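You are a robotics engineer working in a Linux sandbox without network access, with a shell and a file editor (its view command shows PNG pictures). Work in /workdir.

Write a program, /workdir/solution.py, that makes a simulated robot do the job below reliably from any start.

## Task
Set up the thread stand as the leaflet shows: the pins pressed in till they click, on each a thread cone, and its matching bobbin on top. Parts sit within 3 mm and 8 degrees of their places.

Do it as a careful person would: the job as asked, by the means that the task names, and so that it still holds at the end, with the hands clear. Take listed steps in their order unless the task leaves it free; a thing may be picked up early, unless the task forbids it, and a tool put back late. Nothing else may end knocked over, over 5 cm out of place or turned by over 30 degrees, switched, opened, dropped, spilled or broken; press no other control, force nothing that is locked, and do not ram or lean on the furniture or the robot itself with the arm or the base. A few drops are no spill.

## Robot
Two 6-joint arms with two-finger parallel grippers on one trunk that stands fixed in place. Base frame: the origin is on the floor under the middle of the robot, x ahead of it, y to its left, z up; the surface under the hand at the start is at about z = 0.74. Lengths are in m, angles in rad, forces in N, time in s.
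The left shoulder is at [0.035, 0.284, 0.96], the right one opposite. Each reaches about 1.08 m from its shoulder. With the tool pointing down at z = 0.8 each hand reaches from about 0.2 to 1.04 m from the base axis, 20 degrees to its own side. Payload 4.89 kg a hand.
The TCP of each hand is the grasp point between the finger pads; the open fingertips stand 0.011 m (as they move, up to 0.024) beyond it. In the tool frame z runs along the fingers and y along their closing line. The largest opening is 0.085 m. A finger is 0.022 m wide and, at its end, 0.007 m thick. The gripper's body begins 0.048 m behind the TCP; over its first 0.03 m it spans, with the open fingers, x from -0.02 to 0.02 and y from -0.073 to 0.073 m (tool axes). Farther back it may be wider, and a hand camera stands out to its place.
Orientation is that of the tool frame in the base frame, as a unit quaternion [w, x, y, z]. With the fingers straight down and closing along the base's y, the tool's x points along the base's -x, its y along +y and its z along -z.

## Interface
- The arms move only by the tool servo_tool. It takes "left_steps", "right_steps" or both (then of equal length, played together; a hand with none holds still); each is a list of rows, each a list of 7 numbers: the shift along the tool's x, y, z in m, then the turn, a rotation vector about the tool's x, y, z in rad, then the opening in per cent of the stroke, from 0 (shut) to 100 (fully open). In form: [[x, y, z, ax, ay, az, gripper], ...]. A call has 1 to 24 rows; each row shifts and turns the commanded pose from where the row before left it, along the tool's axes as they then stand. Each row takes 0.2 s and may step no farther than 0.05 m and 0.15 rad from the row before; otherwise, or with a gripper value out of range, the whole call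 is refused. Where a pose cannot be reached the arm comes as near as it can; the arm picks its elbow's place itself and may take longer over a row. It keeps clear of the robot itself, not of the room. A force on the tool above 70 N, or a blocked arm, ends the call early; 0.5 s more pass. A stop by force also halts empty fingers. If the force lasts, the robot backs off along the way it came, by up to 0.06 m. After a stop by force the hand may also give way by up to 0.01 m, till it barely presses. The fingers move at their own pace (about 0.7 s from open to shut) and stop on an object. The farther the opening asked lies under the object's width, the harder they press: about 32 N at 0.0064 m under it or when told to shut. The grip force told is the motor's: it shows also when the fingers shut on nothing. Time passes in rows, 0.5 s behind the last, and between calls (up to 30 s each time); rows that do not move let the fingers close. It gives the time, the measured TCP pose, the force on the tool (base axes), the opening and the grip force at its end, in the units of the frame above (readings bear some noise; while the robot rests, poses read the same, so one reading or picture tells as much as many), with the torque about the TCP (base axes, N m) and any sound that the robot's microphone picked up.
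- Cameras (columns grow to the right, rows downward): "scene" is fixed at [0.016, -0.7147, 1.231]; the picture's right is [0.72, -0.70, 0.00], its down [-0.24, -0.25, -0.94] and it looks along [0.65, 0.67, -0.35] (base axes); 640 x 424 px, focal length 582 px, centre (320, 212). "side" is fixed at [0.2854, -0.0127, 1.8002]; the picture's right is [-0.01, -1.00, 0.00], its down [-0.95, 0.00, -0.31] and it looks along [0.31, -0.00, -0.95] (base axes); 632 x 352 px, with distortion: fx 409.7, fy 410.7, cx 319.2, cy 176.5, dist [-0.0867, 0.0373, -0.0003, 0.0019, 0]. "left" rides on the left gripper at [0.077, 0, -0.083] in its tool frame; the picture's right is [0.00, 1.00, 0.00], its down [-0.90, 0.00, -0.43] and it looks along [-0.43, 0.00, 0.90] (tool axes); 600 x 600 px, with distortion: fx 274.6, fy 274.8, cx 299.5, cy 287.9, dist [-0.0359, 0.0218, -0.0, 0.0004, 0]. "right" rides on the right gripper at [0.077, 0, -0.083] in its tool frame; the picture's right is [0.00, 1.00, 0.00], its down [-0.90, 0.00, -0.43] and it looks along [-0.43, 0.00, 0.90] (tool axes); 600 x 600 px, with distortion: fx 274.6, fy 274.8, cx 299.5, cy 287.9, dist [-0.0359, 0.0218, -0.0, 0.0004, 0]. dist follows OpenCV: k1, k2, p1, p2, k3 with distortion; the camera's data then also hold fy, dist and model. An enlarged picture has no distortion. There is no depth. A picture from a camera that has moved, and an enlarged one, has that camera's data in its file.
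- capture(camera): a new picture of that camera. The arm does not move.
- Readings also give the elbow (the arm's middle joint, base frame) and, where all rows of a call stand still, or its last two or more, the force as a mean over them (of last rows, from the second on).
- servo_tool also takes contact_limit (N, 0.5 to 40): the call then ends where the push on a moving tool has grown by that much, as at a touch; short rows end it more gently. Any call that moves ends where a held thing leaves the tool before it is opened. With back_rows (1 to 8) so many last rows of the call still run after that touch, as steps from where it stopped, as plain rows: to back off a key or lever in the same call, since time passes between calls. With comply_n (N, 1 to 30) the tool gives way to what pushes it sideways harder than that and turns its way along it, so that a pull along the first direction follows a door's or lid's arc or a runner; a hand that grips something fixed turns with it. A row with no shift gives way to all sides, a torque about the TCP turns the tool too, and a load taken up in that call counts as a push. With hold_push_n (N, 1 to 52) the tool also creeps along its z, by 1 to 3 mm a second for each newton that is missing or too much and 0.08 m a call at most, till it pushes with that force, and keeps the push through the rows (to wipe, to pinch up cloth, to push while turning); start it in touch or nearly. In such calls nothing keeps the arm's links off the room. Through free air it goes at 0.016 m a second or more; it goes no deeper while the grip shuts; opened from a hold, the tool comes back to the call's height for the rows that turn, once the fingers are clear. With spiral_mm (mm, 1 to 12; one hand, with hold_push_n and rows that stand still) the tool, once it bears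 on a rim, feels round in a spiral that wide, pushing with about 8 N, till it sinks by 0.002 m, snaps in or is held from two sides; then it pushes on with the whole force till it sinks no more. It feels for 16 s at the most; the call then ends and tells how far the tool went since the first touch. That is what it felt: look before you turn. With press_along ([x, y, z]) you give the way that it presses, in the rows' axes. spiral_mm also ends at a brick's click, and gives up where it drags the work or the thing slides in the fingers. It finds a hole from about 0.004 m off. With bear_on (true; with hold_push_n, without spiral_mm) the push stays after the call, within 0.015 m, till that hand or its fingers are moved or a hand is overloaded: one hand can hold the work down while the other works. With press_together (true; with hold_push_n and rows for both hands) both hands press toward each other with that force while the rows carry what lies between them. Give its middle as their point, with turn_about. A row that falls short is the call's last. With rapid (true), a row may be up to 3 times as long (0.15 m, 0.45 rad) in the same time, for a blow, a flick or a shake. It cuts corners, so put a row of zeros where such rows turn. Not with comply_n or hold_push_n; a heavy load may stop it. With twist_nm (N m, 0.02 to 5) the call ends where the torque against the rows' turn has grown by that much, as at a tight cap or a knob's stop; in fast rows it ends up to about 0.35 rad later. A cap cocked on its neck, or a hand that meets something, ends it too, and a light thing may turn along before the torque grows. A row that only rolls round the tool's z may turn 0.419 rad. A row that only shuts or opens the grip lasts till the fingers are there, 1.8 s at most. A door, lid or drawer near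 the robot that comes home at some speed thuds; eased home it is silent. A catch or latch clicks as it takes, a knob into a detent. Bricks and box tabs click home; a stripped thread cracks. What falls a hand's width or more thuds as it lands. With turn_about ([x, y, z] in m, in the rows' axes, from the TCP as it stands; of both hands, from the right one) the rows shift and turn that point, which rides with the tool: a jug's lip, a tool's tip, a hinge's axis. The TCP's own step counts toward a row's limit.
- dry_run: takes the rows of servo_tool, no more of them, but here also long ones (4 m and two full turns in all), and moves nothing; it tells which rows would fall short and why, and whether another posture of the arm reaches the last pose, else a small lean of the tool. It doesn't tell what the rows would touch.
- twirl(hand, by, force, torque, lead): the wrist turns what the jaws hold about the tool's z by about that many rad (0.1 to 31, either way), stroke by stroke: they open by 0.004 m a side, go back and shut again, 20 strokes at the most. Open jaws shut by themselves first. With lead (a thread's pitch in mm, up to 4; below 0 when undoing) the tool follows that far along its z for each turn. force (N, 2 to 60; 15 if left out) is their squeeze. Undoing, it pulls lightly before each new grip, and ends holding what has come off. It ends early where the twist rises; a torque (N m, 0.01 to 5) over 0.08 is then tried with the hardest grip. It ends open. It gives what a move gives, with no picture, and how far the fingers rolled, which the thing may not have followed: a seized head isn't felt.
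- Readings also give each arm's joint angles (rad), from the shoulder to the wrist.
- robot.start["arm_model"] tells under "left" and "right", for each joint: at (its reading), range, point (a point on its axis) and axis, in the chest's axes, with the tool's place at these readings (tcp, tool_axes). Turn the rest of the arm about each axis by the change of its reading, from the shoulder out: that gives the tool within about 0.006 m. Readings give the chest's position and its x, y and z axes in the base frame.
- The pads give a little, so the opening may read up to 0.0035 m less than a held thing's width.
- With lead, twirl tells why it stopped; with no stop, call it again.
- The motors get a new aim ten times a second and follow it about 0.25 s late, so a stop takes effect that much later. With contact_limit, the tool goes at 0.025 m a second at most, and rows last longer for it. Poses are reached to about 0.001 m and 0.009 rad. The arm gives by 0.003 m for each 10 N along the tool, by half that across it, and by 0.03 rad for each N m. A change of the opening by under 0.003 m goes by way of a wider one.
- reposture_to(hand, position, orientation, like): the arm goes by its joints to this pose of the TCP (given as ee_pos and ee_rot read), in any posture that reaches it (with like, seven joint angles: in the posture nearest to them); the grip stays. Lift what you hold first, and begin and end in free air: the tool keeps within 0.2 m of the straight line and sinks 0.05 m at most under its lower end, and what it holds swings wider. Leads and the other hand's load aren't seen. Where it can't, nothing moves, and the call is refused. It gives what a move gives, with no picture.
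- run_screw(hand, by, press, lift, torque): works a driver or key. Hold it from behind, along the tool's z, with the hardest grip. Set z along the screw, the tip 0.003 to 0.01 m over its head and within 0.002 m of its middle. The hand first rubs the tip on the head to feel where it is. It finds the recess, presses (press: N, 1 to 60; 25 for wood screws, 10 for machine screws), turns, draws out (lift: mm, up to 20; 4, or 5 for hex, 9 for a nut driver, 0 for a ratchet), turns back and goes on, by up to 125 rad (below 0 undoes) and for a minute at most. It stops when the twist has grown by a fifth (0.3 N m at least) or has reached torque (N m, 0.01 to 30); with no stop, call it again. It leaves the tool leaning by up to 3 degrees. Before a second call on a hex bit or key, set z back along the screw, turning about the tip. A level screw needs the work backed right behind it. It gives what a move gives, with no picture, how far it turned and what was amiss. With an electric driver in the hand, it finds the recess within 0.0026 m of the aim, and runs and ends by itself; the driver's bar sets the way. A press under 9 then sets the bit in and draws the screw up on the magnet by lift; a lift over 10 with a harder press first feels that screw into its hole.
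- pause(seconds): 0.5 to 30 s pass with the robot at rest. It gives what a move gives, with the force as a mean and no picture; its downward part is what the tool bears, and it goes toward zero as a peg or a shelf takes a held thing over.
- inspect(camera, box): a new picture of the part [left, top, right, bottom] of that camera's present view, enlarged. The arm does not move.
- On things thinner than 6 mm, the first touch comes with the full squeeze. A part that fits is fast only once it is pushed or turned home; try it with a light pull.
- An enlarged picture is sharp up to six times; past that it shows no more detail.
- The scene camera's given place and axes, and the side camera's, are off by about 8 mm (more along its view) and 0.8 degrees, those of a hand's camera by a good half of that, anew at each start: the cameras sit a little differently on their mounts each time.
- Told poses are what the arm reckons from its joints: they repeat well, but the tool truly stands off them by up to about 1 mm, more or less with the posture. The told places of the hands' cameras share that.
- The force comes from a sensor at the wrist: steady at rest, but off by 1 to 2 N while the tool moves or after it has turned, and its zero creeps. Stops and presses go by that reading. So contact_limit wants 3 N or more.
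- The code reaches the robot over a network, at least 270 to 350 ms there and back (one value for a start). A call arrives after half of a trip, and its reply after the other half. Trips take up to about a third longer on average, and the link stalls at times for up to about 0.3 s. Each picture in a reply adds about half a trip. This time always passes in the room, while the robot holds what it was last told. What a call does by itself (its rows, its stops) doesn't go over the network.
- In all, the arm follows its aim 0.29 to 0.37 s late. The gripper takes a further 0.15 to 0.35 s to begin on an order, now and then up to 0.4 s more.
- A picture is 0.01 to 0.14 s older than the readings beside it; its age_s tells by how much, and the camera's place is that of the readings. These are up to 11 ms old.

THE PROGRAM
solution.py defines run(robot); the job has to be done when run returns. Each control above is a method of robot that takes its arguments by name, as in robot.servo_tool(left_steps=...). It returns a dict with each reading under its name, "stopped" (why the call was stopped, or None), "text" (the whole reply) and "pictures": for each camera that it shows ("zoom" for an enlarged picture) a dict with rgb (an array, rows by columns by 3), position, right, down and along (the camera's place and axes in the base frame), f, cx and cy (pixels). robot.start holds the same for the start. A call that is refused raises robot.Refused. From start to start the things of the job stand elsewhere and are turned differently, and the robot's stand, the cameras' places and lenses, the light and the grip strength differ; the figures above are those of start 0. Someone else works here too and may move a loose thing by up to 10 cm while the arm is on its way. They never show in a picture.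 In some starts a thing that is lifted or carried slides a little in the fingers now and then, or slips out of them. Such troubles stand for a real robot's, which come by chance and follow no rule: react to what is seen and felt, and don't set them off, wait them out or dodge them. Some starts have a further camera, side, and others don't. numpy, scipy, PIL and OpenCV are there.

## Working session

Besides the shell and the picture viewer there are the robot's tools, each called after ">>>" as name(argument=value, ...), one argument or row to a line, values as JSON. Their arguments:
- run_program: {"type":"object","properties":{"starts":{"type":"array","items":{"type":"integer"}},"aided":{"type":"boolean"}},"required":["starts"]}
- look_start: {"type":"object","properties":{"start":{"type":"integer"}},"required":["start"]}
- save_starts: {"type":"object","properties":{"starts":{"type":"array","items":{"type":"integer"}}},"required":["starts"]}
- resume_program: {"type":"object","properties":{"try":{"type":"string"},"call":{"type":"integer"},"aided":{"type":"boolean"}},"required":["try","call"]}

Start 0 reads:
time_s: 0.0
left_ee_pos: [0.5247, 0.1969, 1.073]
left_ee_rot: [0.0, -0.001, 1.0, 0.0]
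left_force: [0.0, 0.0, 0.0]
left_torque: [0.0, 0.0, 0.0]
left_finger_gap: 0.0852
left_grip_force: 0.0
left_joint angles: [0.185, 0.028, 0.0, 1.721, 1.751, 1.571, 0.185]
left_elbow: [0.0701, 0.4109, 1.3849]
right_ee_pos: [0.6303, -0.3029, 1.0406]
right_ee_rot: [0.0, 0.0, 1.0, 0.001]
right_force: [0.0, 0.0, 0.0]
right_torque: [0.0, 0.0, 0.0]
right_finger_gap: 0.0852
right_grip_force: 0.1
right_joint angles: [-0.031, 0.202, 0.0, 1.609, 1.812, 1.569, -0.031]
right_elbow: [0.146, -0.4161, 1.376]
chest position: [-0.0, 0.0001, 0.96]
chest axes: [[1.0, 0.0004, 0.0], [-0.0004, 1.0, 0.0], [0.0, 0.0, 1.0]]
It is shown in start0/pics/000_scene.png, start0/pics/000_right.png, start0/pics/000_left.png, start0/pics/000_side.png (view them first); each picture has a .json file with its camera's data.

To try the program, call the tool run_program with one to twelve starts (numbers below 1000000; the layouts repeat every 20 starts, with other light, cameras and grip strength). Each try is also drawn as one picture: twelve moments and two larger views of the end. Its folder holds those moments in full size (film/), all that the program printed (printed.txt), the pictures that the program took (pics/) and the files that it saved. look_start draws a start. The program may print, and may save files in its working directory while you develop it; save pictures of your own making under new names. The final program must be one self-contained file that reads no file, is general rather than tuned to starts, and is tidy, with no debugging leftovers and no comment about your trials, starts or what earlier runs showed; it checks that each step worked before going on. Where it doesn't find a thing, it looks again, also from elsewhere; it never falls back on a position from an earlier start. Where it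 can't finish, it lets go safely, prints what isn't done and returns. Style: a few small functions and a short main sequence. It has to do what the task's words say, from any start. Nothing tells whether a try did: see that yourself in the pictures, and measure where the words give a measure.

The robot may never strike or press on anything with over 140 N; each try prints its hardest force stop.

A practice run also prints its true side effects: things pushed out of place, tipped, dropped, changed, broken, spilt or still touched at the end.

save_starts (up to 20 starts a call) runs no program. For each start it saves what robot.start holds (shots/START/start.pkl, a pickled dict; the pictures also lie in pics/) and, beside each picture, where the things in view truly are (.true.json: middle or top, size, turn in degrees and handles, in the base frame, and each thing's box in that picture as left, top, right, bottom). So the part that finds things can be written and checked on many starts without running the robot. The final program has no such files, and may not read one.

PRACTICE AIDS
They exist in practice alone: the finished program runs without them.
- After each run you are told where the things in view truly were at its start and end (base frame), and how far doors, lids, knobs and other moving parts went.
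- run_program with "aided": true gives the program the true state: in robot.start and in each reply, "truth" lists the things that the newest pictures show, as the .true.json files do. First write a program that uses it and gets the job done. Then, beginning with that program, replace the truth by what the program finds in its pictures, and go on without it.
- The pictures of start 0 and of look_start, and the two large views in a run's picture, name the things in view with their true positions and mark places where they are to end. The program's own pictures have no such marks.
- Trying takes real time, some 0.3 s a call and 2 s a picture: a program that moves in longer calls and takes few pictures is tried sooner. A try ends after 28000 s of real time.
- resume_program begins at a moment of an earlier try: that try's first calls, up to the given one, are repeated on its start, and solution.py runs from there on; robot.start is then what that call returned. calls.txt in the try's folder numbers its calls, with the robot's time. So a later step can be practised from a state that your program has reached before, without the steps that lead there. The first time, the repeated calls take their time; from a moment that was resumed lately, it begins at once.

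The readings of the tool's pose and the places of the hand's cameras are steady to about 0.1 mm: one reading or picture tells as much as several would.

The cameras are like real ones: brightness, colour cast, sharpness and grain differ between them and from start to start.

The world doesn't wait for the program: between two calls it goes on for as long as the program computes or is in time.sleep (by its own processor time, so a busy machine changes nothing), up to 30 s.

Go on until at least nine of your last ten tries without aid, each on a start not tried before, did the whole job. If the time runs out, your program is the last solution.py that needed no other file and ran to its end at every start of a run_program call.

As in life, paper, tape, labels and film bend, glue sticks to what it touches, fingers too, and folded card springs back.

```bash
cd /workdir; ls -laR . | head -50; cat start0/pics/*.json; nproc; free -g; python -c "import cv2, scipy, numpy; print(cv2.__version__, scipy.__version__, numpy.__version__)"; python --version
```

```text
.:
total 16
drwxr-xr-x  4 agent agent 4096 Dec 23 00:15 .
drwxr-xr-x 22 root  root  4096 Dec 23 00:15 ..
drwxr-xr-x  2 agent agent 4096 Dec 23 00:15 pics
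drwxr-xr-x  3 agent agent 4096 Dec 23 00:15 start0

./pics:
total 8
drwxr-xr-x 2 agent agent 4096 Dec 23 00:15 .
drwxr-xr-x 4 agent agent 4096 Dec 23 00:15 ..

./start0:
total 12
drwxr-xr-x 3 agent agent 4096 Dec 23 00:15 .
drwxr-xr-x 4 agent agent 4096 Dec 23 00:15 ..
drwxr-xr-x 2 agent agent 4096 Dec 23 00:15 pics

./start0/pics:
total 1740
drwxr-xr-x 2 agent agent   4096 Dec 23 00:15 .
drwxr-xr-x 3 agent agent   4096 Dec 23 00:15 ..
-rw-r--r-- 1 agent agent    273 Jan  1  1970 000_left.json
-rw-r--r-- 1 agent agent 542391 Jan  1  1970 000_left.png
-rw-r--r-- 1 agent agent    267 Jan  1  1970 000_right.json
-rw-r--r-- 1 agent agent 464271 Jan  1  1970 000_right.png
-rw-r--r-- 1 agent agent    196 Jan  1  1970 000_scene.json
-rw-r--r-- 1 agent agent 439894 Jan  1  1970 000_scene.png
-rw-r--r-- 1 agent agent    276 Jan  1  1970 000_side.json
-rw-r--r-- 1 agent agent 300905 Jan  1  1970 000_side.png
{"position": [0.4479, 0.1976, 1.1565], "right": [-0.0009, 1.0, -0.0008], "down": [0.9025, 0.0012, 0.4307], "along": [0.4307, -0.0003, -0.9025], "f": 274.6, "cx": 299.5, "cy": 287.9, "fy": 274.8, "dist": [-0.0359, 0.0218, -0.0, 0.0004, 0], "model": "radial", "age_s": 0.047}{"position": [0.5527, -0.3017, 1.1229], "right": [-0.0007, 1.0, 0.0011], "down": [0.9029, 0.0001, 0.43], "along": [0.43, 0.0013, -0.9029], "f": 274.6, "cx": 299.5, "cy": 287.9, "fy": 274.8, "dist": [-0.0359, 0.0218, -0.0, 0.0004, 0], "model": "radial", "age_s": 0.04}{"position": [0.016, -0.7147, 1.231], "right": [0.7184, -0.6956, 0.0], "down": [-0.2409, -0.2488, -0.9381], "along": [0.6526, 0.674, -0.3463], "f": 582.5, "cx": 320.0, "cy": 212.0, "age_s": 0.093}{"position": [0.2854, -0.0127, 1.8002], "right": [-0.0051, -1.0, 0.0], "down": [-0.9519, 0.0048, -0.3064], "along": [0.3064, -0.0015, -0.9519], "f": 409.7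, "cx": 319.2, "cy": 176.5, "fy": 410.7, "dist": [-0.0867, 0.0373, -0.0003, 0.0019, 0], "model": "radial", "age_s": 0.104}2
               total        used        free      shared  buff/cache   available
Mem:               3           0           3           0           0           3
Swap:              0           0           0
4.12.0 1.16.1 2.3.5
Python 3.13.15
```

View /workdir/start0/pics/000_scene.png

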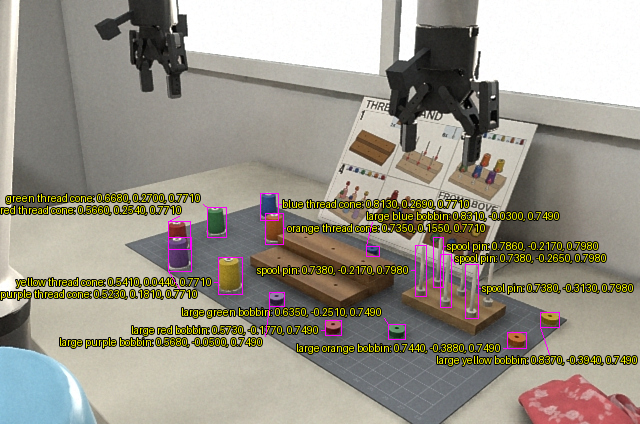

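View /workdir/start0/pics/000_right.png

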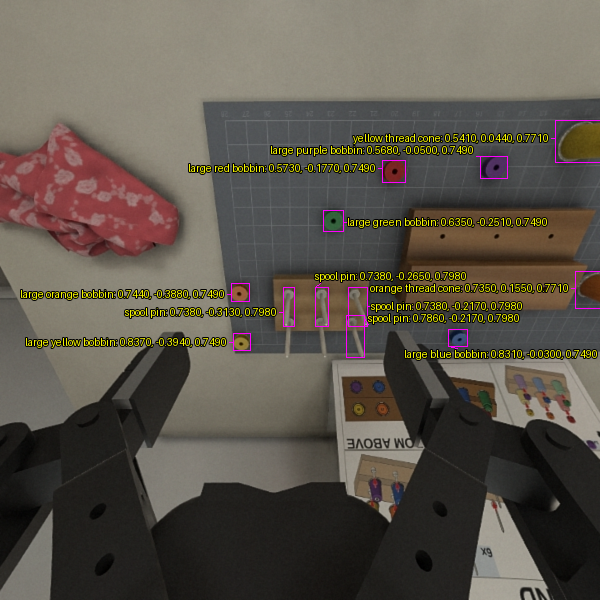

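View /workdir/start0/pics/000_left.png

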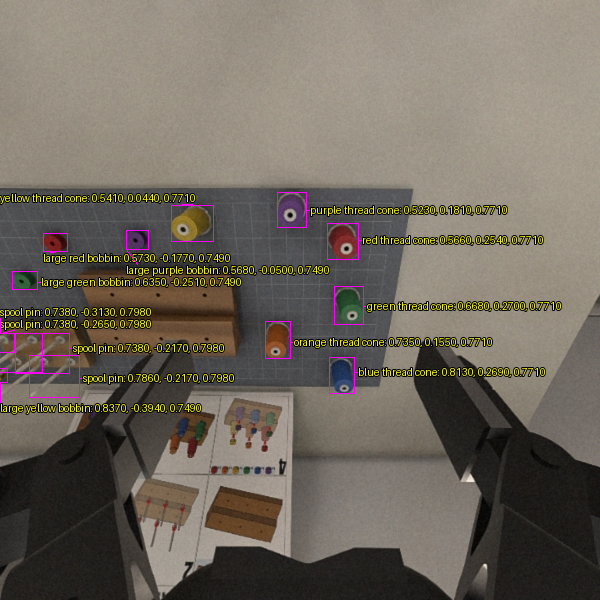

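View /workdir/start0/pics/000_side.png

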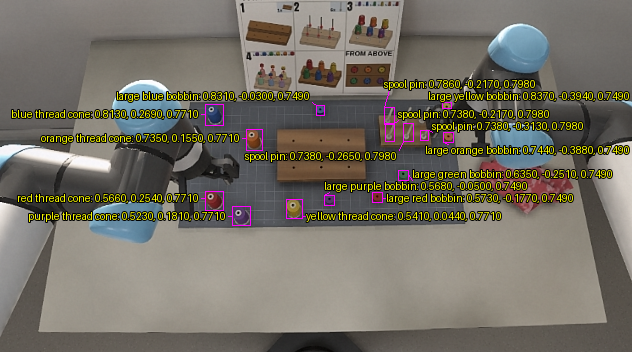

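>>> save_starts(
  starts=[0,1,2,3,4,5,6,7,8,9,10,11,12,13,14,15,16,17,18,19],
)

```text
shots/0: start.pkl, pics/000_scene.true.json, pics/000_right.true.json, pics/000_left.true.json, pics/000_side.true.json
shots/1: start.pkl, pics/000_scene.true.json, pics/000_right.true.json, pics/000_left.true.json, pics/000_side.true.json
shots/2: start.pkl, pics/000_scene.true.json, pics/000_right.true.json, pics/000_left.true.json, pics/000_side.true.json
shots/3: start.pkl, pics/000_scene.true.json, pics/000_right.true.json, pics/000_left.true.json, pics/000_side.true.json
shots/4: start.pkl, pics/000_scene.true.json, pics/000_right.true.json, pics/000_left.true.json, pics/000_side.true.json
shots/5: start.pkl, pics/000_scene.true.json, pics/000_right.true.json, pics/000_left.true.json, pics/000_side.true.json
shots/6: start.pkl, pics/000_scene.true.json, pics/000_right.true.json, pics/000_left.true.json, pics/000_side.true.json
shots/7: start.pkl, pics/000_scene.true.json, pics/000_right.true.json, pics/000_left.true.json, pics/000_side.true.json
shots/8: start.pkl, pics/000_scene.true.json, pics/000_right.true.json, pics/000_left.true.json, pics/000_side.true.json
shots/9: start.pkl, pics/000_scene.true.json, pics/000_right.true.json, pics/000_left.true.json, pics/000_side.true.json
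shots/10: start.pkl, pics/000_scene.true.json, pics/000_right.true.json, pics/000_left.true.json, pics/000_side.true.json
shots/11: start.pkl, pics/000_scene.true.json, pics/000_right.true.json, pics/000_left.true.json, pics/000_side.true.json
shots/12: start.pkl, pics/000_scene.true.json, pics/000_right.true.json, pics/000_left.true.json, pics/000_side.true.json
shots/13: start.pkl, pics/000_scene.true.json, pics/000_right.true.json, pics/000_left.true.json, pics/000_side.true.json
shots/14: start.pkl, pics/000_scene.true.json, pics/000_right.true.json, pics/000_left.true.json, pics/000_side.true.json
shots/15: start.pkl, pics/000_scene.true.json, pics/000_right.true.json, pics/000_left.true.json, pics/000_side.true.json
shots/16: start.pkl, pics/000_scene.true.json, pics/000_right.true.json, pics/000_left.true.json, pics/000_side.true.json
shots/17: start.pkl, pics/000_scene.true.json, pics/000_right.true.json, pics/000_left.true.json, pics/000_side.true.json
shots/18: start.pkl, pics/000_scene.true.json, pics/000_right.true.json, pics/000_left.true.json, pics/000_side.true.json
shots/19: start.pkl, pics/000_scene.true.json, pics/000_right.true.json, pics/000_left.true.json, pics/000_side.true.json
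```

```bash
cd /workdir; ls shots/0/pics; cat shots/0/pics/000_side.true.json; echo; python -c "
import pickle
d=pickle.load(open('shots/0/start.pkl','rb'))
for k,v in d.items():
    if k=='pictures':
        for c,p in v.items(): print(c,{a:(b if a!='rgb' else b.shape) for a,b in p.items()})
    else: print(k,repr(v))
"
```

```text
000_left.json
000_left.png
000_left.true.json
000_right.json
000_right.png
000_right.true.json
000_scene.json
000_scene.png
000_scene.true.json
000_side.json
000_side.png
000_side.true.json
{"time_s": 0.0, "things": [{"name": "red thread cone", "centre": [0.566, 0.254, 0.771], "size": [0.042, 0.042, 0.056], "yaw": 16.0, "tilt": 0, "foot_top_z": [0.743, 0.799], "box": [205, 191, 223, 210]}, {"name": "large red bobbin", "centre": [0.573, -0.177, 0.749], "size": [0.025, 0.024, 0.012], "yaw": -177.0, "tilt": 0, "foot_top_z": [0.743, 0.754], "box": [372, 192, 382, 202]}, {"name": "orange thread cone", "centre": [0.735, 0.155, 0.771], "size": [0.042, 0.042, 0.056], "yaw": -56.0, "tilt": 0, "foot_top_z": [0.743, 0.799], "box": [246, 129, 262, 150]}, {"name": "large orange bobbin", "centre": [0.744, -0.388, 0.749], "size": [0.025, 0.024, 0.012], "yaw": -69.0, "tilt": 0, "foot_top_z": [0.743, 0.754], "box": [443, 132, 453, 142]}, {"name": "yellow thread cone", "centre": [0.541, 0.044, 0.771], "size": [0.042, 0.042, 0.056], "yaw": 74.0, "tilt": 0, "foot_top_z": [0.743, 0.799], "box": [286, 199, 302, 218]}, {"name": "large yellow bobbin", "centre": [0.837, -0.394, 0.749], "size": [0.025, 0.024, 0.012], "yaw": -140.0, "tilt": 0, "foot_top_z": [0.743, 0.754], "box": [442, 102, 451, 108]}, {"name": "green thread cone", "centre": [0.668, 0.27, 0.771], "size": [0.042, 0.042, 0.056], "yaw": -144.0, "tilt": 0, "foot_top_z": [0.743, 0.799]}, {"name": "large green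 bobbin", "centre": [0.635, -0.251, 0.749], "size": [0.025, 0.024, 0.012], "yaw": -88.0, "tilt": 0, "foot_top_z": [0.743, 0.754], "box": [398, 170, 408, 180]}, {"name": "blue thread cone", "centre": [0.813, 0.269, 0.771], "size": [0.042, 0.042, 0.056], "yaw": 33.0, "tilt": 0, "foot_top_z": [0.743, 0.799], "box": [205, 104, 223, 125]}, {"name": "large blue bobbin", "centre": [0.831, -0.03, 0.749], "size": [0.025, 0.024, 0.012], "yaw": 85.0, "tilt": 0, "foot_top_z": [0.743, 0.754], "box": [316, 105, 324, 115]}, {"name": "purple thread cone", "centre": [0.523, 0.181, 0.771], "size": [0.042, 0.042, 0.056], "yaw": 178.0, "tilt": 0, "foot_top_z": [0.743, 0.799], "box": [232, 206, 250, 225]}, {"name": "large purple bobbin", "centre": [0.568, -0.05, 0.749], "size": [0.025, 0.024, 0.012], "yaw": 151.0, "tilt": 0, "foot_top_z": [0.743, 0.754], "box": [324, 195, 334, 205]}, {"name": "spool pin", "centre": [0.738, -0.217, 0.798], "size": [0.016, 0.016, 0.099], "yaw": -90.0, "tilt": 0, "foot_top_z": [0.749, 0.848], "box": [385, 123, 394, 141]}, {"name": "spool pin", "centre": [0.738, -0.265, 0.798], "size": [0.016, 0.016, 0.099], "yaw": -90.0, "tilt": 0, "foot_top_z": [0.749, 0.848], "box": [403, 123, 413, 141]}, {"name": "spool pin", "centre": [0.738, -0.313, 0.798], "size": [0.016, 0.016, 0.099], "yaw": -90.0, "tilt": 0, "foot_top_z": [0.749, 0.848], "box": [420, 130, 428, 140]}, {"name": "spool pin", "centre": [0.786, -0.217, 0.798], "size": [0.016, 0.016, 0.099], "yaw": -90.0, "tilt": 0, "foot_top_z": [0.749, 0.848], "box": [384, 107, 394, 124]}]}
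stopped None
text 'time_s: 0.0\nleft_ee_pos: [0.5247, 0.1969, 1.073]\nleft_ee_rot: [0.0, -0.001, 1.0, 0.0]\nleft_force: [0.0, 0.0, 0.0]\nleft_torque: [0.0, 0.0, 0.0]\nleft_finger_gap: 0.0852\nleft_grip_force: 0.0\nleft_joint angles: [0.185, 0.028, 0.0, 1.721, 1.751, 1.571, 0.185]\nleft_elbow: [0.0701, 0.4109, 1.3849]\nright_ee_pos: [0.6303, -0.3029, 1.0406]\nright_ee_rot: [0.0, 0.0, 1.0, 0.001]\nright_force: [0.0, 0.0, 0.0]\nright_torque: [0.0, 0.0, 0.0]\nright_finger_gap: 0.0852\nright_grip_force: 0.1\nright_joint angles: [-0.031, 0.202, 0.0, 1.609, 1.812, 1.569, -0.031]\nright_elbow: [0.146, -0.4161, 1.376]\nchest position: [-0.0, 0.0001, 0.96]\nchest axes: [[1.0, 0.0004, 0.0], [-0.0004, 1.0, 0.0], [0.0, 0.0, 1.0]]'
time_s 0.0
left_ee_pos [0.5247, 0.1969, 1.073]
left_ee_rot [0.0, -0.001, 1.0, 0.0]
left_force [0.0, 0.0, 0.0]
left_torque [0.0, 0.0, 0.0]
left_finger_gap 0.0852
left_grip_force 0.0
left_joint angles [0.185, 0.028, 0.0, 1.721, 1.751, 1.571, 0.185]
left_elbow [0.0701, 0.4109, 1.3849]
right_ee_pos [0.6303, -0.3029, 1.0406]
right_ee_rot [0.0, 0.0, 1.0, 0.001]
right_force [0.0, 0.0, 0.0]
right_torque [0.0, 0.0, 0.0]
right_finger_gap 0.0852
right_grip_force 0.1
right_joint angles [-0.031, 0.202, 0.0, 1.609, 1.812, 1.569, -0.031]
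right_elbow [0.146, -0.4161, 1.376]
chest position [-0.0, 0.0001, 0.96]
chest axes [[1.0, 0.0004, 0.0], [-0.0004, 1.0, 0.0], [0.0, 0.0, 1.0]]
scene {'position': array([ 0.016 , -0.7147,  1.231 ]), 'right': array([ 0.7184, -0.6956,  0.    ]), 'down': array([-0.2409, -0.2488, -0.9381]), 'along': array([ 0.6526,  0.674 , -0.3463]), 'f': 582.5, 'cx': 320.0, 'cy': 212.0, 'age_s': 0.093, 'rgb': (424, 640, 3)}
right {'position': array([ 0.5527, -0.3017,  1.1229]), 'right': array([-7.0e-04,  1.0e+00,  1.1e-03]), 'down': array([9.029e-01, 1.000e-04, 4.300e-01]), 'along': array([ 0.43  ,  0.0013, -0.9029]), 'f': 274.6, 'cx': 299.5, 'cy': 287.9, 'fy': 274.8, 'dist': array([-0.0359,  0.0218, -0.    ,  0.0004,  0.    ]), 'model': 'radial', 'age_s': 0.04, 'rgb': (600, 600, 3)}
left {'position': array([0.4479, 0.1976, 1.1565]), 'right': array([-9.e-04,  1.e+00, -8.e-04]), 'down': array([0.9025, 0.0012, 0.4307]), 'along': array([ 4.307e-01, -3.000e-04, -9.025e-01]), 'f': 274.6, 'cx': 299.5, 'cy': 287.9, 'fy': 274.8, 'dist': array([-0.0359,  0.0218, -0.    ,  0.0004,  0.    ]), 'model': 'radial', 'age_s': 0.047, 'rgb': (600, 600, 3)}
side {'position': array([ 0.2854, -0.0127,  1.8002]), 'right': array([-0.0051, -1.    ,  0.    ]), 'down': array([-0.9519,  0.0048, -0.3064]), 'along': array([ 0.3064, -0.0015, -0.9519]), 'f': 409.7, 'cx': 319.2, 'cy': 176.5, 'fy': 410.7, 'dist': array([-0.0867,  0.0373, -0.0003,  0.0019,  0.    ]), 'model': 'radial', 'age_s': 0.104, 'rgb': (352, 632, 3)}
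arm_model {'left': {'at': [0.18483, 0.02862, 0.0, 1.72107, 1.74987, 1.57027, 0.1857], 'range': [[-2.96706, 2.96706], [-1.65806, 1.95477], [0.0, 0.0], [0.03491, 2.86234], [-1.15192, 4.76475], [-2.96706, 2.96706], [-3.05433, 3.05433]], 'point': [[0.06, 0.42, 0.0], [0.0346, 0.2843, 0.0], [0.0346, 0.2843, 0.0], [0.0706, 0.4109, 0.4248], [0.4498, 0.34, 0.3551], [0.4265, 0.2151, 0.3551], [0.5248, 0.1967, 0.2551]], 'axis': [[0.0, 0.0, -1.0], [0.1838, 0.983, 0.0], [0.0, 0.0, 0.0], [0.1838, 0.983, 0.0], [-0.1838, -0.983, 0.0], [0.983, -0.1838, 0.0002], [-0.0001, 0.0005, 1.0]], 'slides': [False, False, False, False, False, False, False], 'tcp': [0.5248, 0.1967, 0.1131], 'tool_axes': [[-1.0, -0.0008, -0.0001], [-0.0008, 1.0, -0.0005], [0.0001, -0.0005, -1.0]]}, 'right': {'at': [-0.03072, 0.20333, 0.0, 1.6085, 1.8113, 1.56975, -0.03107], 'range': [[-2.96706, 2.96706], [-1.65806, 1.95477], [0.0, 0.0], [0.03491, 2.86234], [-1.15192, 4.76475], [-2.96706, 2.96706], [-3.05433, 3.05433]], 'point': [[0.06, -0.42, 0.0], [0.0642, -0.2821, 0.0], [0.0642, -0.2821, 0.0], [0.146, -0.4156, 0.4162], [0.5265, -0.4273, 0.3227], [0.5304, -0.3004, 0.3227], [0.6303, -0.3033, 0.2226]], 'axis': [[0.0, 0.0, 1.0], [0.0307, 0.9995, 0.0], [0.0, 0.0, 0.0], [0.0307, 0.9995, 0.0], [-0.0307, -0.9995, 0.0], [-0.9995, 0.0307, 0.0005], [-0.0005, 0.0011, -1.0]], 'slides': [False, False, False, False, False, False, False], 'tcp': [0.6302, -0.3032, 0.0806], 'tool_axes': [[-1.0, -0.0004, 0.0005], [-0.0004, 1.0, 0.0011], [-0.0005, 0.0011, -1.0]]}}
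```

```bash
cd /workdir; mkdir -p v; cat > mont.py <<'E'
import pickle, numpy as np, cv2, json, glob
for cam in ['scene','side']:
  for part in range(3):
    ims=[]
    for s in range(part*9,min(20,part*9+9)):
        d=pickle.load(open(f'shots/{s}/start.pkl','rb'))
        if cam in d['pictures']:
            im=d['pictures'][cam]['rgb'][:,:,::-1].copy()
        else: im=np.zeros((400,640,3),np.uint8)
        im=cv2.resize(im,(640,400)); cv2.putText(im,str(s),(5,25),0,1,(0,0,255),2); ims.append(im)
    while len(ims)%3: ims.append(np.zeros_like(ims[0]))
    cv2.imwrite(f'v/{cam}{part}.png',np.vstack([np.hstack(ims[i:i+3]) for i in range(0,len(ims),3)]))
for s in range(20):
    d=pickle.load(open(f'shots/{s}/start.pkl','rb'))
    print('==',s,d['left_ee_pos'],d['right_ee_pos'],d['chest position'],[(c,p['rgb'].shape,p['f']) for c,p in d['pictures'].items()])
    T={}
    for f in glob.glob(f'shots/{s}/pics/*.true.json'):
        for t in json.load(open(f))['things']:
            T[(t['name'],tuple(t['centre']))]=t
    if s<3:
      for k in sorted(T): t=T[k]; print('  ',t['name'],t['centre'],t['size'],t['yaw'],t['tilt'],t['foot_top_z'])
    else: print(sorted(set((k[0].split()[-1],tuple(T[k]['size']),tuple(T[k]['foot_top_z'])) for k in T)), sorted(k[0].split()[0] for k in T if 'cone' in k[0]), sorted(k[0][:-7] for k in T if 'bobb' in k[0]), sum('pin' in k[0] for k in T))
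E
python mont.py
```

```text
== 0 [0.5247, 0.1969, 1.073] [0.6303, -0.3029, 1.0406] [-0.0, 0.0001, 0.96] [('scene', (424, 640, 3), 582.5), ('right', (600, 600, 3), 274.6), ('left', (600, 600, 3), 274.6), ('side', (352, 632, 3), 409.7)]
   blue thread cone [0.813, 0.269, 0.771] [0.042, 0.042, 0.056] 33.0 0 [0.743, 0.799]
   green thread cone [0.668, 0.27, 0.771] [0.042, 0.042, 0.056] -144.0 0 [0.743, 0.799]
   large blue bobbin [0.831, -0.03, 0.749] [0.025, 0.024, 0.012] 85.0 0 [0.743, 0.754]
   large green bobbin [0.635, -0.251, 0.749] [0.025, 0.024, 0.012] -88.0 0 [0.743, 0.754]
   large orange bobbin [0.744, -0.388, 0.749] [0.025, 0.024, 0.012] -69.0 0 [0.743, 0.754]
   large purple bobbin [0.568, -0.05, 0.749] [0.025, 0.024, 0.012] 151.0 0 [0.743, 0.754]
   large red bobbin [0.573, -0.177, 0.749] [0.025, 0.024, 0.012] -177.0 0 [0.743, 0.754]
   large yellow bobbin [0.837, -0.394, 0.749] [0.025, 0.024, 0.012] -140.0 0 [0.743, 0.754]
   orange thread cone [0.735, 0.155, 0.771] [0.042, 0.042, 0.056] -56.0 0 [0.743, 0.799]
   purple thread cone [0.523, 0.181, 0.771] [0.042, 0.042, 0.056] 178.0 0 [0.743, 0.799]
   red thread cone [0.566, 0.254, 0.771] [0.042, 0.042, 0.056] 16.0 0 [0.743, 0.799]
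   spool pin [0.738, -0.313, 0.798] [0.016, 0.016, 0.099] -90.0 0 [0.749, 0.848]
   spool pin [0.738, -0.265, 0.798] [0.016, 0.016, 0.099] -90.0 0 [0.749, 0.848]
   spool pin [0.738, -0.217, 0.798] [0.016, 0.016, 0.099] -90.0 0 [0.749, 0.848]
   spool pin [0.786, -0.217, 0.798] [0.016, 0.016, 0.099] -90.0 0 [0.749, 0.848]
   yellow thread cone [0.541, 0.044, 0.771] [0.042, 0.042, 0.056] 74.0 0 [0.743, 0.799]
== 1 [0.5964, 0.399, 1.0929] [0.548, -0.1188, 1.0547] [-0.0001, 0.0001, 0.96] [('scene', (424, 640, 3), 507.1), ('right', (600, 600, 3), 274.6), ('left', (600, 600, 3), 274.6), ('side', (352, 632, 3), 287.0)]
   blue thread cone [0.481, 0.227, 0.771] [0.042, 0.042, 0.056] 33.0 0 [0.743, 0.799]
   green thread cone [0.551, 0.349, 0.771] [0.042, 0.042, 0.056] -164.0 0 [0.743, 0.799]
   large blue bobbin [0.478, -0.302, 0.749] [0.025, 0.024, 0.012] -126.0 0 [0.743, 0.754]
   large green bobbin [0.543, -0.237, 0.749] [0.025, 0.024, 0.012] 69.0 0 [0.743, 0.754]
   large orange bobbin [0.503, 0.0, 0.749] [0.025, 0.024, 0.012] 138.0 0 [0.743, 0.754]
   large purple bobbin [0.532, -0.337, 0.749] [0.025, 0.024, 0.012] -75.0 0 [0.743, 0.754]
   large red bobbin [0.772, -0.105, 0.749] [0.025, 0.024, 0.012] -10.0 0 [0.743, 0.754]
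   large yellow bobbin [0.716, -0.319, 0.749] [0.025, 0.024, 0.012] 142.0 0 [0.743, 0.754]
   orange thread cone [0.782, 0.246, 0.771] [0.042, 0.042, 0.056] 76.0 0 [0.743, 0.799]
   purple thread cone [0.483, 0.06, 0.771] [0.042, 0.042, 0.056] -101.0 0 [0.743, 0.799]
   red thread cone [0.792, 0.34, 0.771] [0.042, 0.042, 0.056] -54.0 0 [0.743, 0.799]
   spool pin [0.688, -0.263, 0.798] [0.016, 0.016, 0.099] -90.0 0 [0.749, 0.848]
   spool pin [0.688, -0.215, 0.798] [0.016, 0.016, 0.099] -90.0 0 [0.749, 0.848]
   spool pin [0.688, -0.167, 0.798] [0.016, 0.016, 0.099] -90.0 0 [0.749, 0.848]
   spool pin [0.736, -0.167, 0.798] [0.016, 0.016, 0.099] -90.0 0 [0.749, 0.848]
   yellow thread cone [0.653, 0.351, 0.771] [0.042, 0.042, 0.056] 158.0 0 [0.743, 0.799]
== 2 [0.7202, 0.3451, 1.0045] [0.635, -0.3021, 1.0836] [0.0001, -0.0001, 0.96] [('scene', (424, 640, 3), 582.5), ('right', (600, 600, 3), 274.6), ('left', (600, 600, 3), 274.6), ('side', (352, 632, 3), 356.5)]
   blue thread cone [0.448, 0.239, 0.771] [0.042, 0.042, 0.056] -149.0 0 [0.743, 0.799]
   green thread cone [0.776, -0.028, 0.771] [0.042, 0.042, 0.056] 177.0 0 [0.743, 0.799]
   large blue bobbin [0.763, 0.024, 0.749] [0.025, 0.024, 0.012] 101.0 0 [0.743, 0.754]
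   large green bobbin [0.513, -0.332, 0.749] [0.025, 0.024, 0.012] 142.0 0 [0.743, 0.754]
   large orange bobbin [0.572, -0.285, 0.749] [0.025, 0.024, 0.012] -53.0 0 [0.743, 0.754]
   large purple bobbin [0.445, -0.265, 0.748] [0.025, 0.024, 0.012] 81.0 13 [0.74, 0.757]
   large red bobbin [0.749, -0.449, 0.746] [0.025, 0.024, 0.012] -151.0 0 [0.74, 0.751]
   large yellow bobbin [0.57, -0.398, 0.749] [0.025, 0.024, 0.012] -141.0 0 [0.743, 0.754]
   orange thread cone [0.48, 0.051, 0.771] [0.042, 0.042, 0.056] -86.0 0 [0.743, 0.799]
   purple thread cone [0.66, 0.167, 0.771] [0.042, 0.042, 0.056] -131.0 0 [0.743, 0.799]
   red thread cone [0.698, 0.311, 0.771] [0.042, 0.042, 0.056] -133.0 0 [0.743, 0.799]
   spool pin [0.688, -0.313, 0.798] [0.016, 0.016, 0.099] -90.0 0 [0.749, 0.848]
   spool pin [0.688, -0.265, 0.798] [0.016, 0.016, 0.099] -90.0 0 [0.749, 0.848]
   spool pin [0.688, -0.217, 0.798] [0.016, 0.016, 0.099] -90.0 0 [0.749, 0.848]
   spool pin [0.736, -0.217, 0.798] [0.016, 0.016, 0.099] -90.0 0 [0.749, 0.848]
   yellow thread cone [0.501, 0.117, 0.771] [0.042, 0.042, 0.056] 124.0 0 [0.743, 0.799]
== 3 [0.574, 0.2821, 1.0507] [0.5857, -0.2244, 1.0019] [-0.0, -0.0001, 0.9598] [('scene', (424, 640, 3), 550.8), ('right', (600, 600, 3), 274.6), ('left', (600, 600, 3), 274.6), ('side', (352, 632, 3), 274.1)]
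[('bobbin', (0.025, 0.024, 0.012), (0.743, 0.754)), ('cone', (0.042, 0.042, 0.056), (0.743, 0.799)), ('pin', (0.016, 0.016, 0.099), (0.749, 0.848))] ['blue', 'green', 'orange', 'purple', 'red', 'yellow'] ['large blue', 'large green', 'large orange', 'large purple', 'large red', 'large yellow'] 4
== 4 [0.5064, 0.2402, 1.0249] [0.5232, -0.2008, 1.1023] [-0.0, 0.0001, 0.9601] [('scene', (424, 640, 3), 535.4), ('right', (600, 600, 3), 274.6), ('left', (600, 600, 3), 274.6), ('side', (352, 632, 3), 347.8)]
[('bobbin', (0.025, 0.024, 0.012), (0.743, 0.754)), ('cone', (0.042, 0.042, 0.056), (0.743, 0.799)), ('pin', (0.016, 0.016, 0.099), (0.749, 0.848))] ['blue', 'green', 'orange', 'purple', 'red', 'yellow'] ['large blue', 'large green', 'large orange', 'large purple', 'large red', 'large yellow'] 4
== 5 [0.6199, 0.3055, 1.0464] [0.565, -0.1923, 1.0043] [-0.0001, 0.0001, 0.9599] [('scene', (424, 640, 3), 582.5), ('right', (600, 600, 3), 274.6), ('left', (600, 600, 3), 274.6), ('side', (352, 632, 3), 417.5)]
[('bobbin', (0.025, 0.024, 0.012), (0.74, 0.756)), ('bobbin', (0.025, 0.024, 0.012), (0.743, 0.754)), ('cone', (0.042, 0.042, 0.056), (0.743, 0.799)), ('pin', (0.016, 0.016, 0.099), (0.749, 0.848))] ['blue', 'green', 'orange', 'purple', 'red', 'yellow'] ['large blue', 'large green', 'large orange', 'large purple', 'large red', 'large yellow'] 4
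== 6 [0.6627, 0.3358, 1.0151] [0.6754, -0.3203, 0.9972] [-0.0001, 0.0001, 0.9601] [('scene', (424, 640, 3), 559.4), ('right', (600, 600, 3), 274.6), ('left', (600, 600, 3), 274.6), ('side', (352, 632, 3), 382.3)]
[('bobbin', (0.025, 0.024, 0.012), (0.743, 0.754)), ('cone', (0.042, 0.042, 0.056), (0.743, 0.799)), ('pin', (0.016, 0.016, 0.099), (0.749, 0.848))] ['blue', 'green', 'orange', 'purple', 'red', 'yellow'] ['large blue', 'large green', 'large orange', 'large purple', 'large red', 'large yellow'] 4
== 7 [0.5509, 0.1037, 1.0837] [0.5923, -0.3824, 1.0056] [0.0, 0.0001, 0.96] [('scene', (424, 640, 3), 582.5), ('right', (600, 600, 3), 274.6), ('left', (600, 600, 3), 274.6), ('side', (352, 632, 3), 349.5)]
[('bobbin', (0.025, 0.024, 0.012), (0.743, 0.754)), ('cone', (0.042, 0.042, 0.056), (0.739, 0.801)), ('cone', (0.042, 0.042, 0.056), (0.743, 0.799)), ('pin', (0.016, 0.016, 0.099), (0.749, 0.848))] ['blue', 'green', 'orange', 'purple', 'red', 'yellow'] ['large blue', 'large green', 'large orange', 'large purple', 'large red', 'large yellow'] 4
== 8 [0.6744, 0.4096, 1.047] [0.5993, -0.1836, 1.054] [0.0, 0.0001, 0.9598] [('scene', (424, 640, 3), 582.5), ('right', (600, 600, 3), 274.6), ('left', (600, 600, 3), 274.6), ('side', (352, 632, 3), 313.5)]
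[('bobbin', (0.025, 0.024, 0.012), (0.74, 0.751)), ('bobbin', (0.025, 0.024, 0.012), (0.743, 0.754)), ('cone', (0.042, 0.042, 0.056), (0.743, 0.799)), ('pin', (0.016, 0.016, 0.099), (0.749, 0.848))] ['blue', 'green', 'orange', 'purple', 'red', 'yellow'] ['large blue', 'large green', 'large orange', 'large purple', 'large red', 'large yellow'] 4
== 9 [0.6964, 0.3001, 1.0329] [0.5703, -0.2027, 1.0181] [0.0, 0.0002, 0.9602] [('scene', (424, 640, 3), 582.5), ('right', (600, 600, 3), 274.6), ('left', (600, 600, 3), 274.6), ('side', (352, 632, 3), 415.7)]
[('bobbin', (0.025, 0.024, 0.012), (0.739, 0.756)), ('bobbin', (0.025, 0.024, 0.012), (0.743, 0.754)), ('cone', (0.042, 0.042, 0.056), (0.743, 0.799)), ('pin', (0.016, 0.016, 0.099), (0.749, 0.848))] ['blue', 'green', 'orange', 'purple', 'red', 'yellow'] ['large blue', 'large green', 'large orange', 'large purple', 'large red', 'large yellow'] 4
== 10 [0.7121, 0.3522, 1.0224] [0.4059, -0.5765, 1.121] [0.0001, 0.0, 0.9599] [('scene', (424, 640, 3), 582.5), ('right', (600, 600, 3), 274.6), ('left', (600, 600, 3), 274.6), ('side', (352, 632, 3), 434.5)]
[('bobbin', (0.025, 0.024, 0.012), (0.74, 0.758)), ('bobbin', (0.025, 0.024, 0.012), (0.743, 0.754)), ('cone', (0.042, 0.042, 0.056), (0.743, 0.799)), ('pin', (0.016, 0.016, 0.099), (0.749, 0.848))] ['blue', 'green', 'orange', 'purple', 'red', 'yellow'] ['large blue', 'large green', 'large orange', 'large purple', 'large red', 'large yellow'] 4
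== 11 [0.5928, 0.3397, 1.0545] [0.6539, -0.1893, 0.9967] [0.0001, -0.0, 0.9601] [('scene', (424, 640, 3), 582.5), ('right', (600, 600, 3), 274.6), ('left', (600, 600, 3), 274.6), ('side', (352, 632, 3), 328.0)]
[('bobbin', (0.025, 0.024, 0.012), (0.743, 0.754)), ('cone', (0.042, 0.042, 0.056), (0.743, 0.799)), ('pin', (0.016, 0.016, 0.099), (0.749, 0.848))] ['blue', 'green', 'orange', 'purple', 'red', 'yellow'] ['large blue', 'large green', 'large orange', 'large purple', 'large red', 'large yellow'] 4
== 12 [0.5928, 0.1467, 1.0775] [0.6936, -0.3193, 1.0402] [-0.0001, -0.0001, 0.9602] [('scene', (424, 640, 3), 575.8), ('right', (600, 600, 3), 274.6), ('left', (600, 600, 3), 274.6), ('side', (352, 632, 3), 317.9)]
[('bobbin', (0.025, 0.024, 0.012), (0.74, 0.751)), ('bobbin', (0.025, 0.024, 0.012), (0.743, 0.754)), ('cone', (0.042, 0.042, 0.056), (0.739, 0.802)), ('cone', (0.042, 0.042, 0.056), (0.743, 0.799)), ('pin', (0.016, 0.016, 0.099), (0.749, 0.848))] ['blue', 'green', 'orange', 'purple', 'red', 'yellow'] ['large blue', 'large green', 'large orange', 'large purple', 'large red', 'large yellow'] 4
== 13 [0.6364, 0.3381, 1.081] [0.6643, -0.2442, 1.0139] [0.0, 0.0, 0.9598] [('scene', (424, 640, 3), 582.5), ('right', (600, 600, 3), 274.6), ('left', (600, 600, 3), 274.6), ('side', (352, 632, 3), 434.5)]
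[('bobbin', (0.025, 0.024, 0.012), (0.739, 0.756)), ('bobbin', (0.025, 0.024, 0.012), (0.743, 0.754)), ('cone', (0.042, 0.042, 0.056), (0.743, 0.799)), ('pin', (0.016, 0.016, 0.099), (0.749, 0.848))] ['blue', 'green', 'orange', 'purple', 'red', 'yellow'] ['large blue', 'large green', 'large orange', 'large purple', 'large red', 'large yellow'] 4
== 14 [0.6582, 0.2202, 1.0331] [0.6637, -0.3943, 1.0455] [-0.0001, -0.0, 0.96] [('scene', (424, 640, 3), 562.7), ('right', (600, 600, 3), 274.6), ('left', (600, 600, 3), 274.6), ('side', (352, 632, 3), 336.1)]
[('bobbin', (0.025, 0.024, 0.012), (0.739, 0.758)), ('bobbin', (0.025, 0.024, 0.012), (0.743, 0.754)), ('cone', (0.042, 0.042, 0.056), (0.743, 0.799)), ('pin', (0.016, 0.016, 0.099), (0.749, 0.848))] ['blue', 'green', 'orange', 'purple', 'red', 'yellow'] ['large blue', 'large green', 'large orange', 'large purple', 'large red', 'large yellow'] 4
== 15 [0.6371, 0.2121, 1.0792] [0.571, -0.3983, 1.0578] [0.0, 0.0, 0.9597] [('scene', (424, 640, 3), 582.5), ('right', (600, 600, 3), 274.6), ('left', (600, 600, 3), 274.6), ('side', (352, 632, 3), 434.5)]
[('bobbin', (0.025, 0.024, 0.012), (0.739, 0.758)), ('bobbin', (0.025, 0.024, 0.012), (0.743, 0.754)), ('cone', (0.042, 0.042, 0.056), (0.743, 0.799)), ('pin', (0.016, 0.016, 0.099), (0.749, 0.848))] ['blue', 'green', 'orange', 'purple', 'red', 'yellow'] ['large blue', 'large green', 'large orange', 'large purple', 'large red', 'large yellow'] 4
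== 16 [0.637, 0.2045, 1.0819] [0.5651, -0.235, 1.0573] [-0.0, -0.0001, 0.96] [('scene', (424, 640, 3), 582.5), ('right', (600, 600, 3), 274.6), ('left', (600, 600, 3), 274.6), ('side', (352, 632, 3), 345.0)]
[('bobbin', (0.025, 0.024, 0.012), (0.743, 0.754)), ('cone', (0.042, 0.042, 0.056), (0.739, 0.801)), ('cone', (0.042, 0.042, 0.056), (0.743, 0.799)), ('pin', (0.016, 0.016, 0.099), (0.749, 0.848))] ['blue', 'green', 'orange', 'purple', 'red', 'yellow'] ['large blue', 'large green', 'large orange', 'large purple', 'large red', 'large yellow'] 4
== 17 [0.5629, 0.3932, 1.0823] [0.6601, -0.1919, 1.0608] [-0.0001, 0.0001, 0.96] [('scene', (424, 640, 3), 582.5), ('right', (600, 600, 3), 274.6), ('left', (600, 600, 3), 274.6), ('side', (352, 632, 3), 384.1)]
[('bobbin', (0.025, 0.024, 0.012), (0.739, 0.757)), ('bobbin', (0.025, 0.024, 0.012), (0.743, 0.754)), ('cone', (0.042, 0.042, 0.056), (0.743, 0.799)), ('pin', (0.016, 0.016, 0.099), (0.749, 0.848))] ['blue', 'green', 'orange', 'purple', 'red', 'yellow'] ['large blue', 'large green', 'large orange', 'large purple', 'large red', 'large yellow'] 4
== 18 [0.5441, 0.136, 1.0662] [0.6233, -0.3689, 1.0042] [0.0001, 0.0, 0.9599] [('scene', (424, 640, 3), 582.5), ('right', (600, 600, 3), 274.6), ('left', (600, 600, 3), 274.6), ('side', (352, 632, 3), 331.9)]
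[('bobbin', (0.025, 0.024, 0.012), (0.743, 0.754)), ('cone', (0.042, 0.042, 0.056), (0.739, 0.802)), ('cone', (0.042, 0.042, 0.056), (0.743, 0.799)), ('pin', (0.016, 0.016, 0.099), (0.749, 0.848))] ['blue', 'green', 'orange', 'purple', 'red', 'yellow'] ['large blue', 'large green', 'large orange', 'large purple', 'large red', 'large yellow'] 4
== 19 [0.6377, 0.3892, 1.0479] [0.553, -0.0914, 1.0197] [-0.0001, 0.0, 0.9601] [('scene', (424, 640, 3), 582.5), ('right', (600, 600, 3), 274.6), ('left', (600, 600, 3), 274.6), ('side', (352, 632, 3), 322.6)]
[('bobbin', (0.025, 0.024, 0.012), (0.743, 0.754)), ('cone', (0.042, 0.042, 0.056), (0.743, 0.799)), ('pin', (0.016, 0.016, 0.099), (0.749, 0.848))] ['blue', 'green', 'orange', 'purple', 'red', 'yellow'] ['large blue', 'large green', 'large orange', 'large purple', 'large red', 'large yellow'] 4
```

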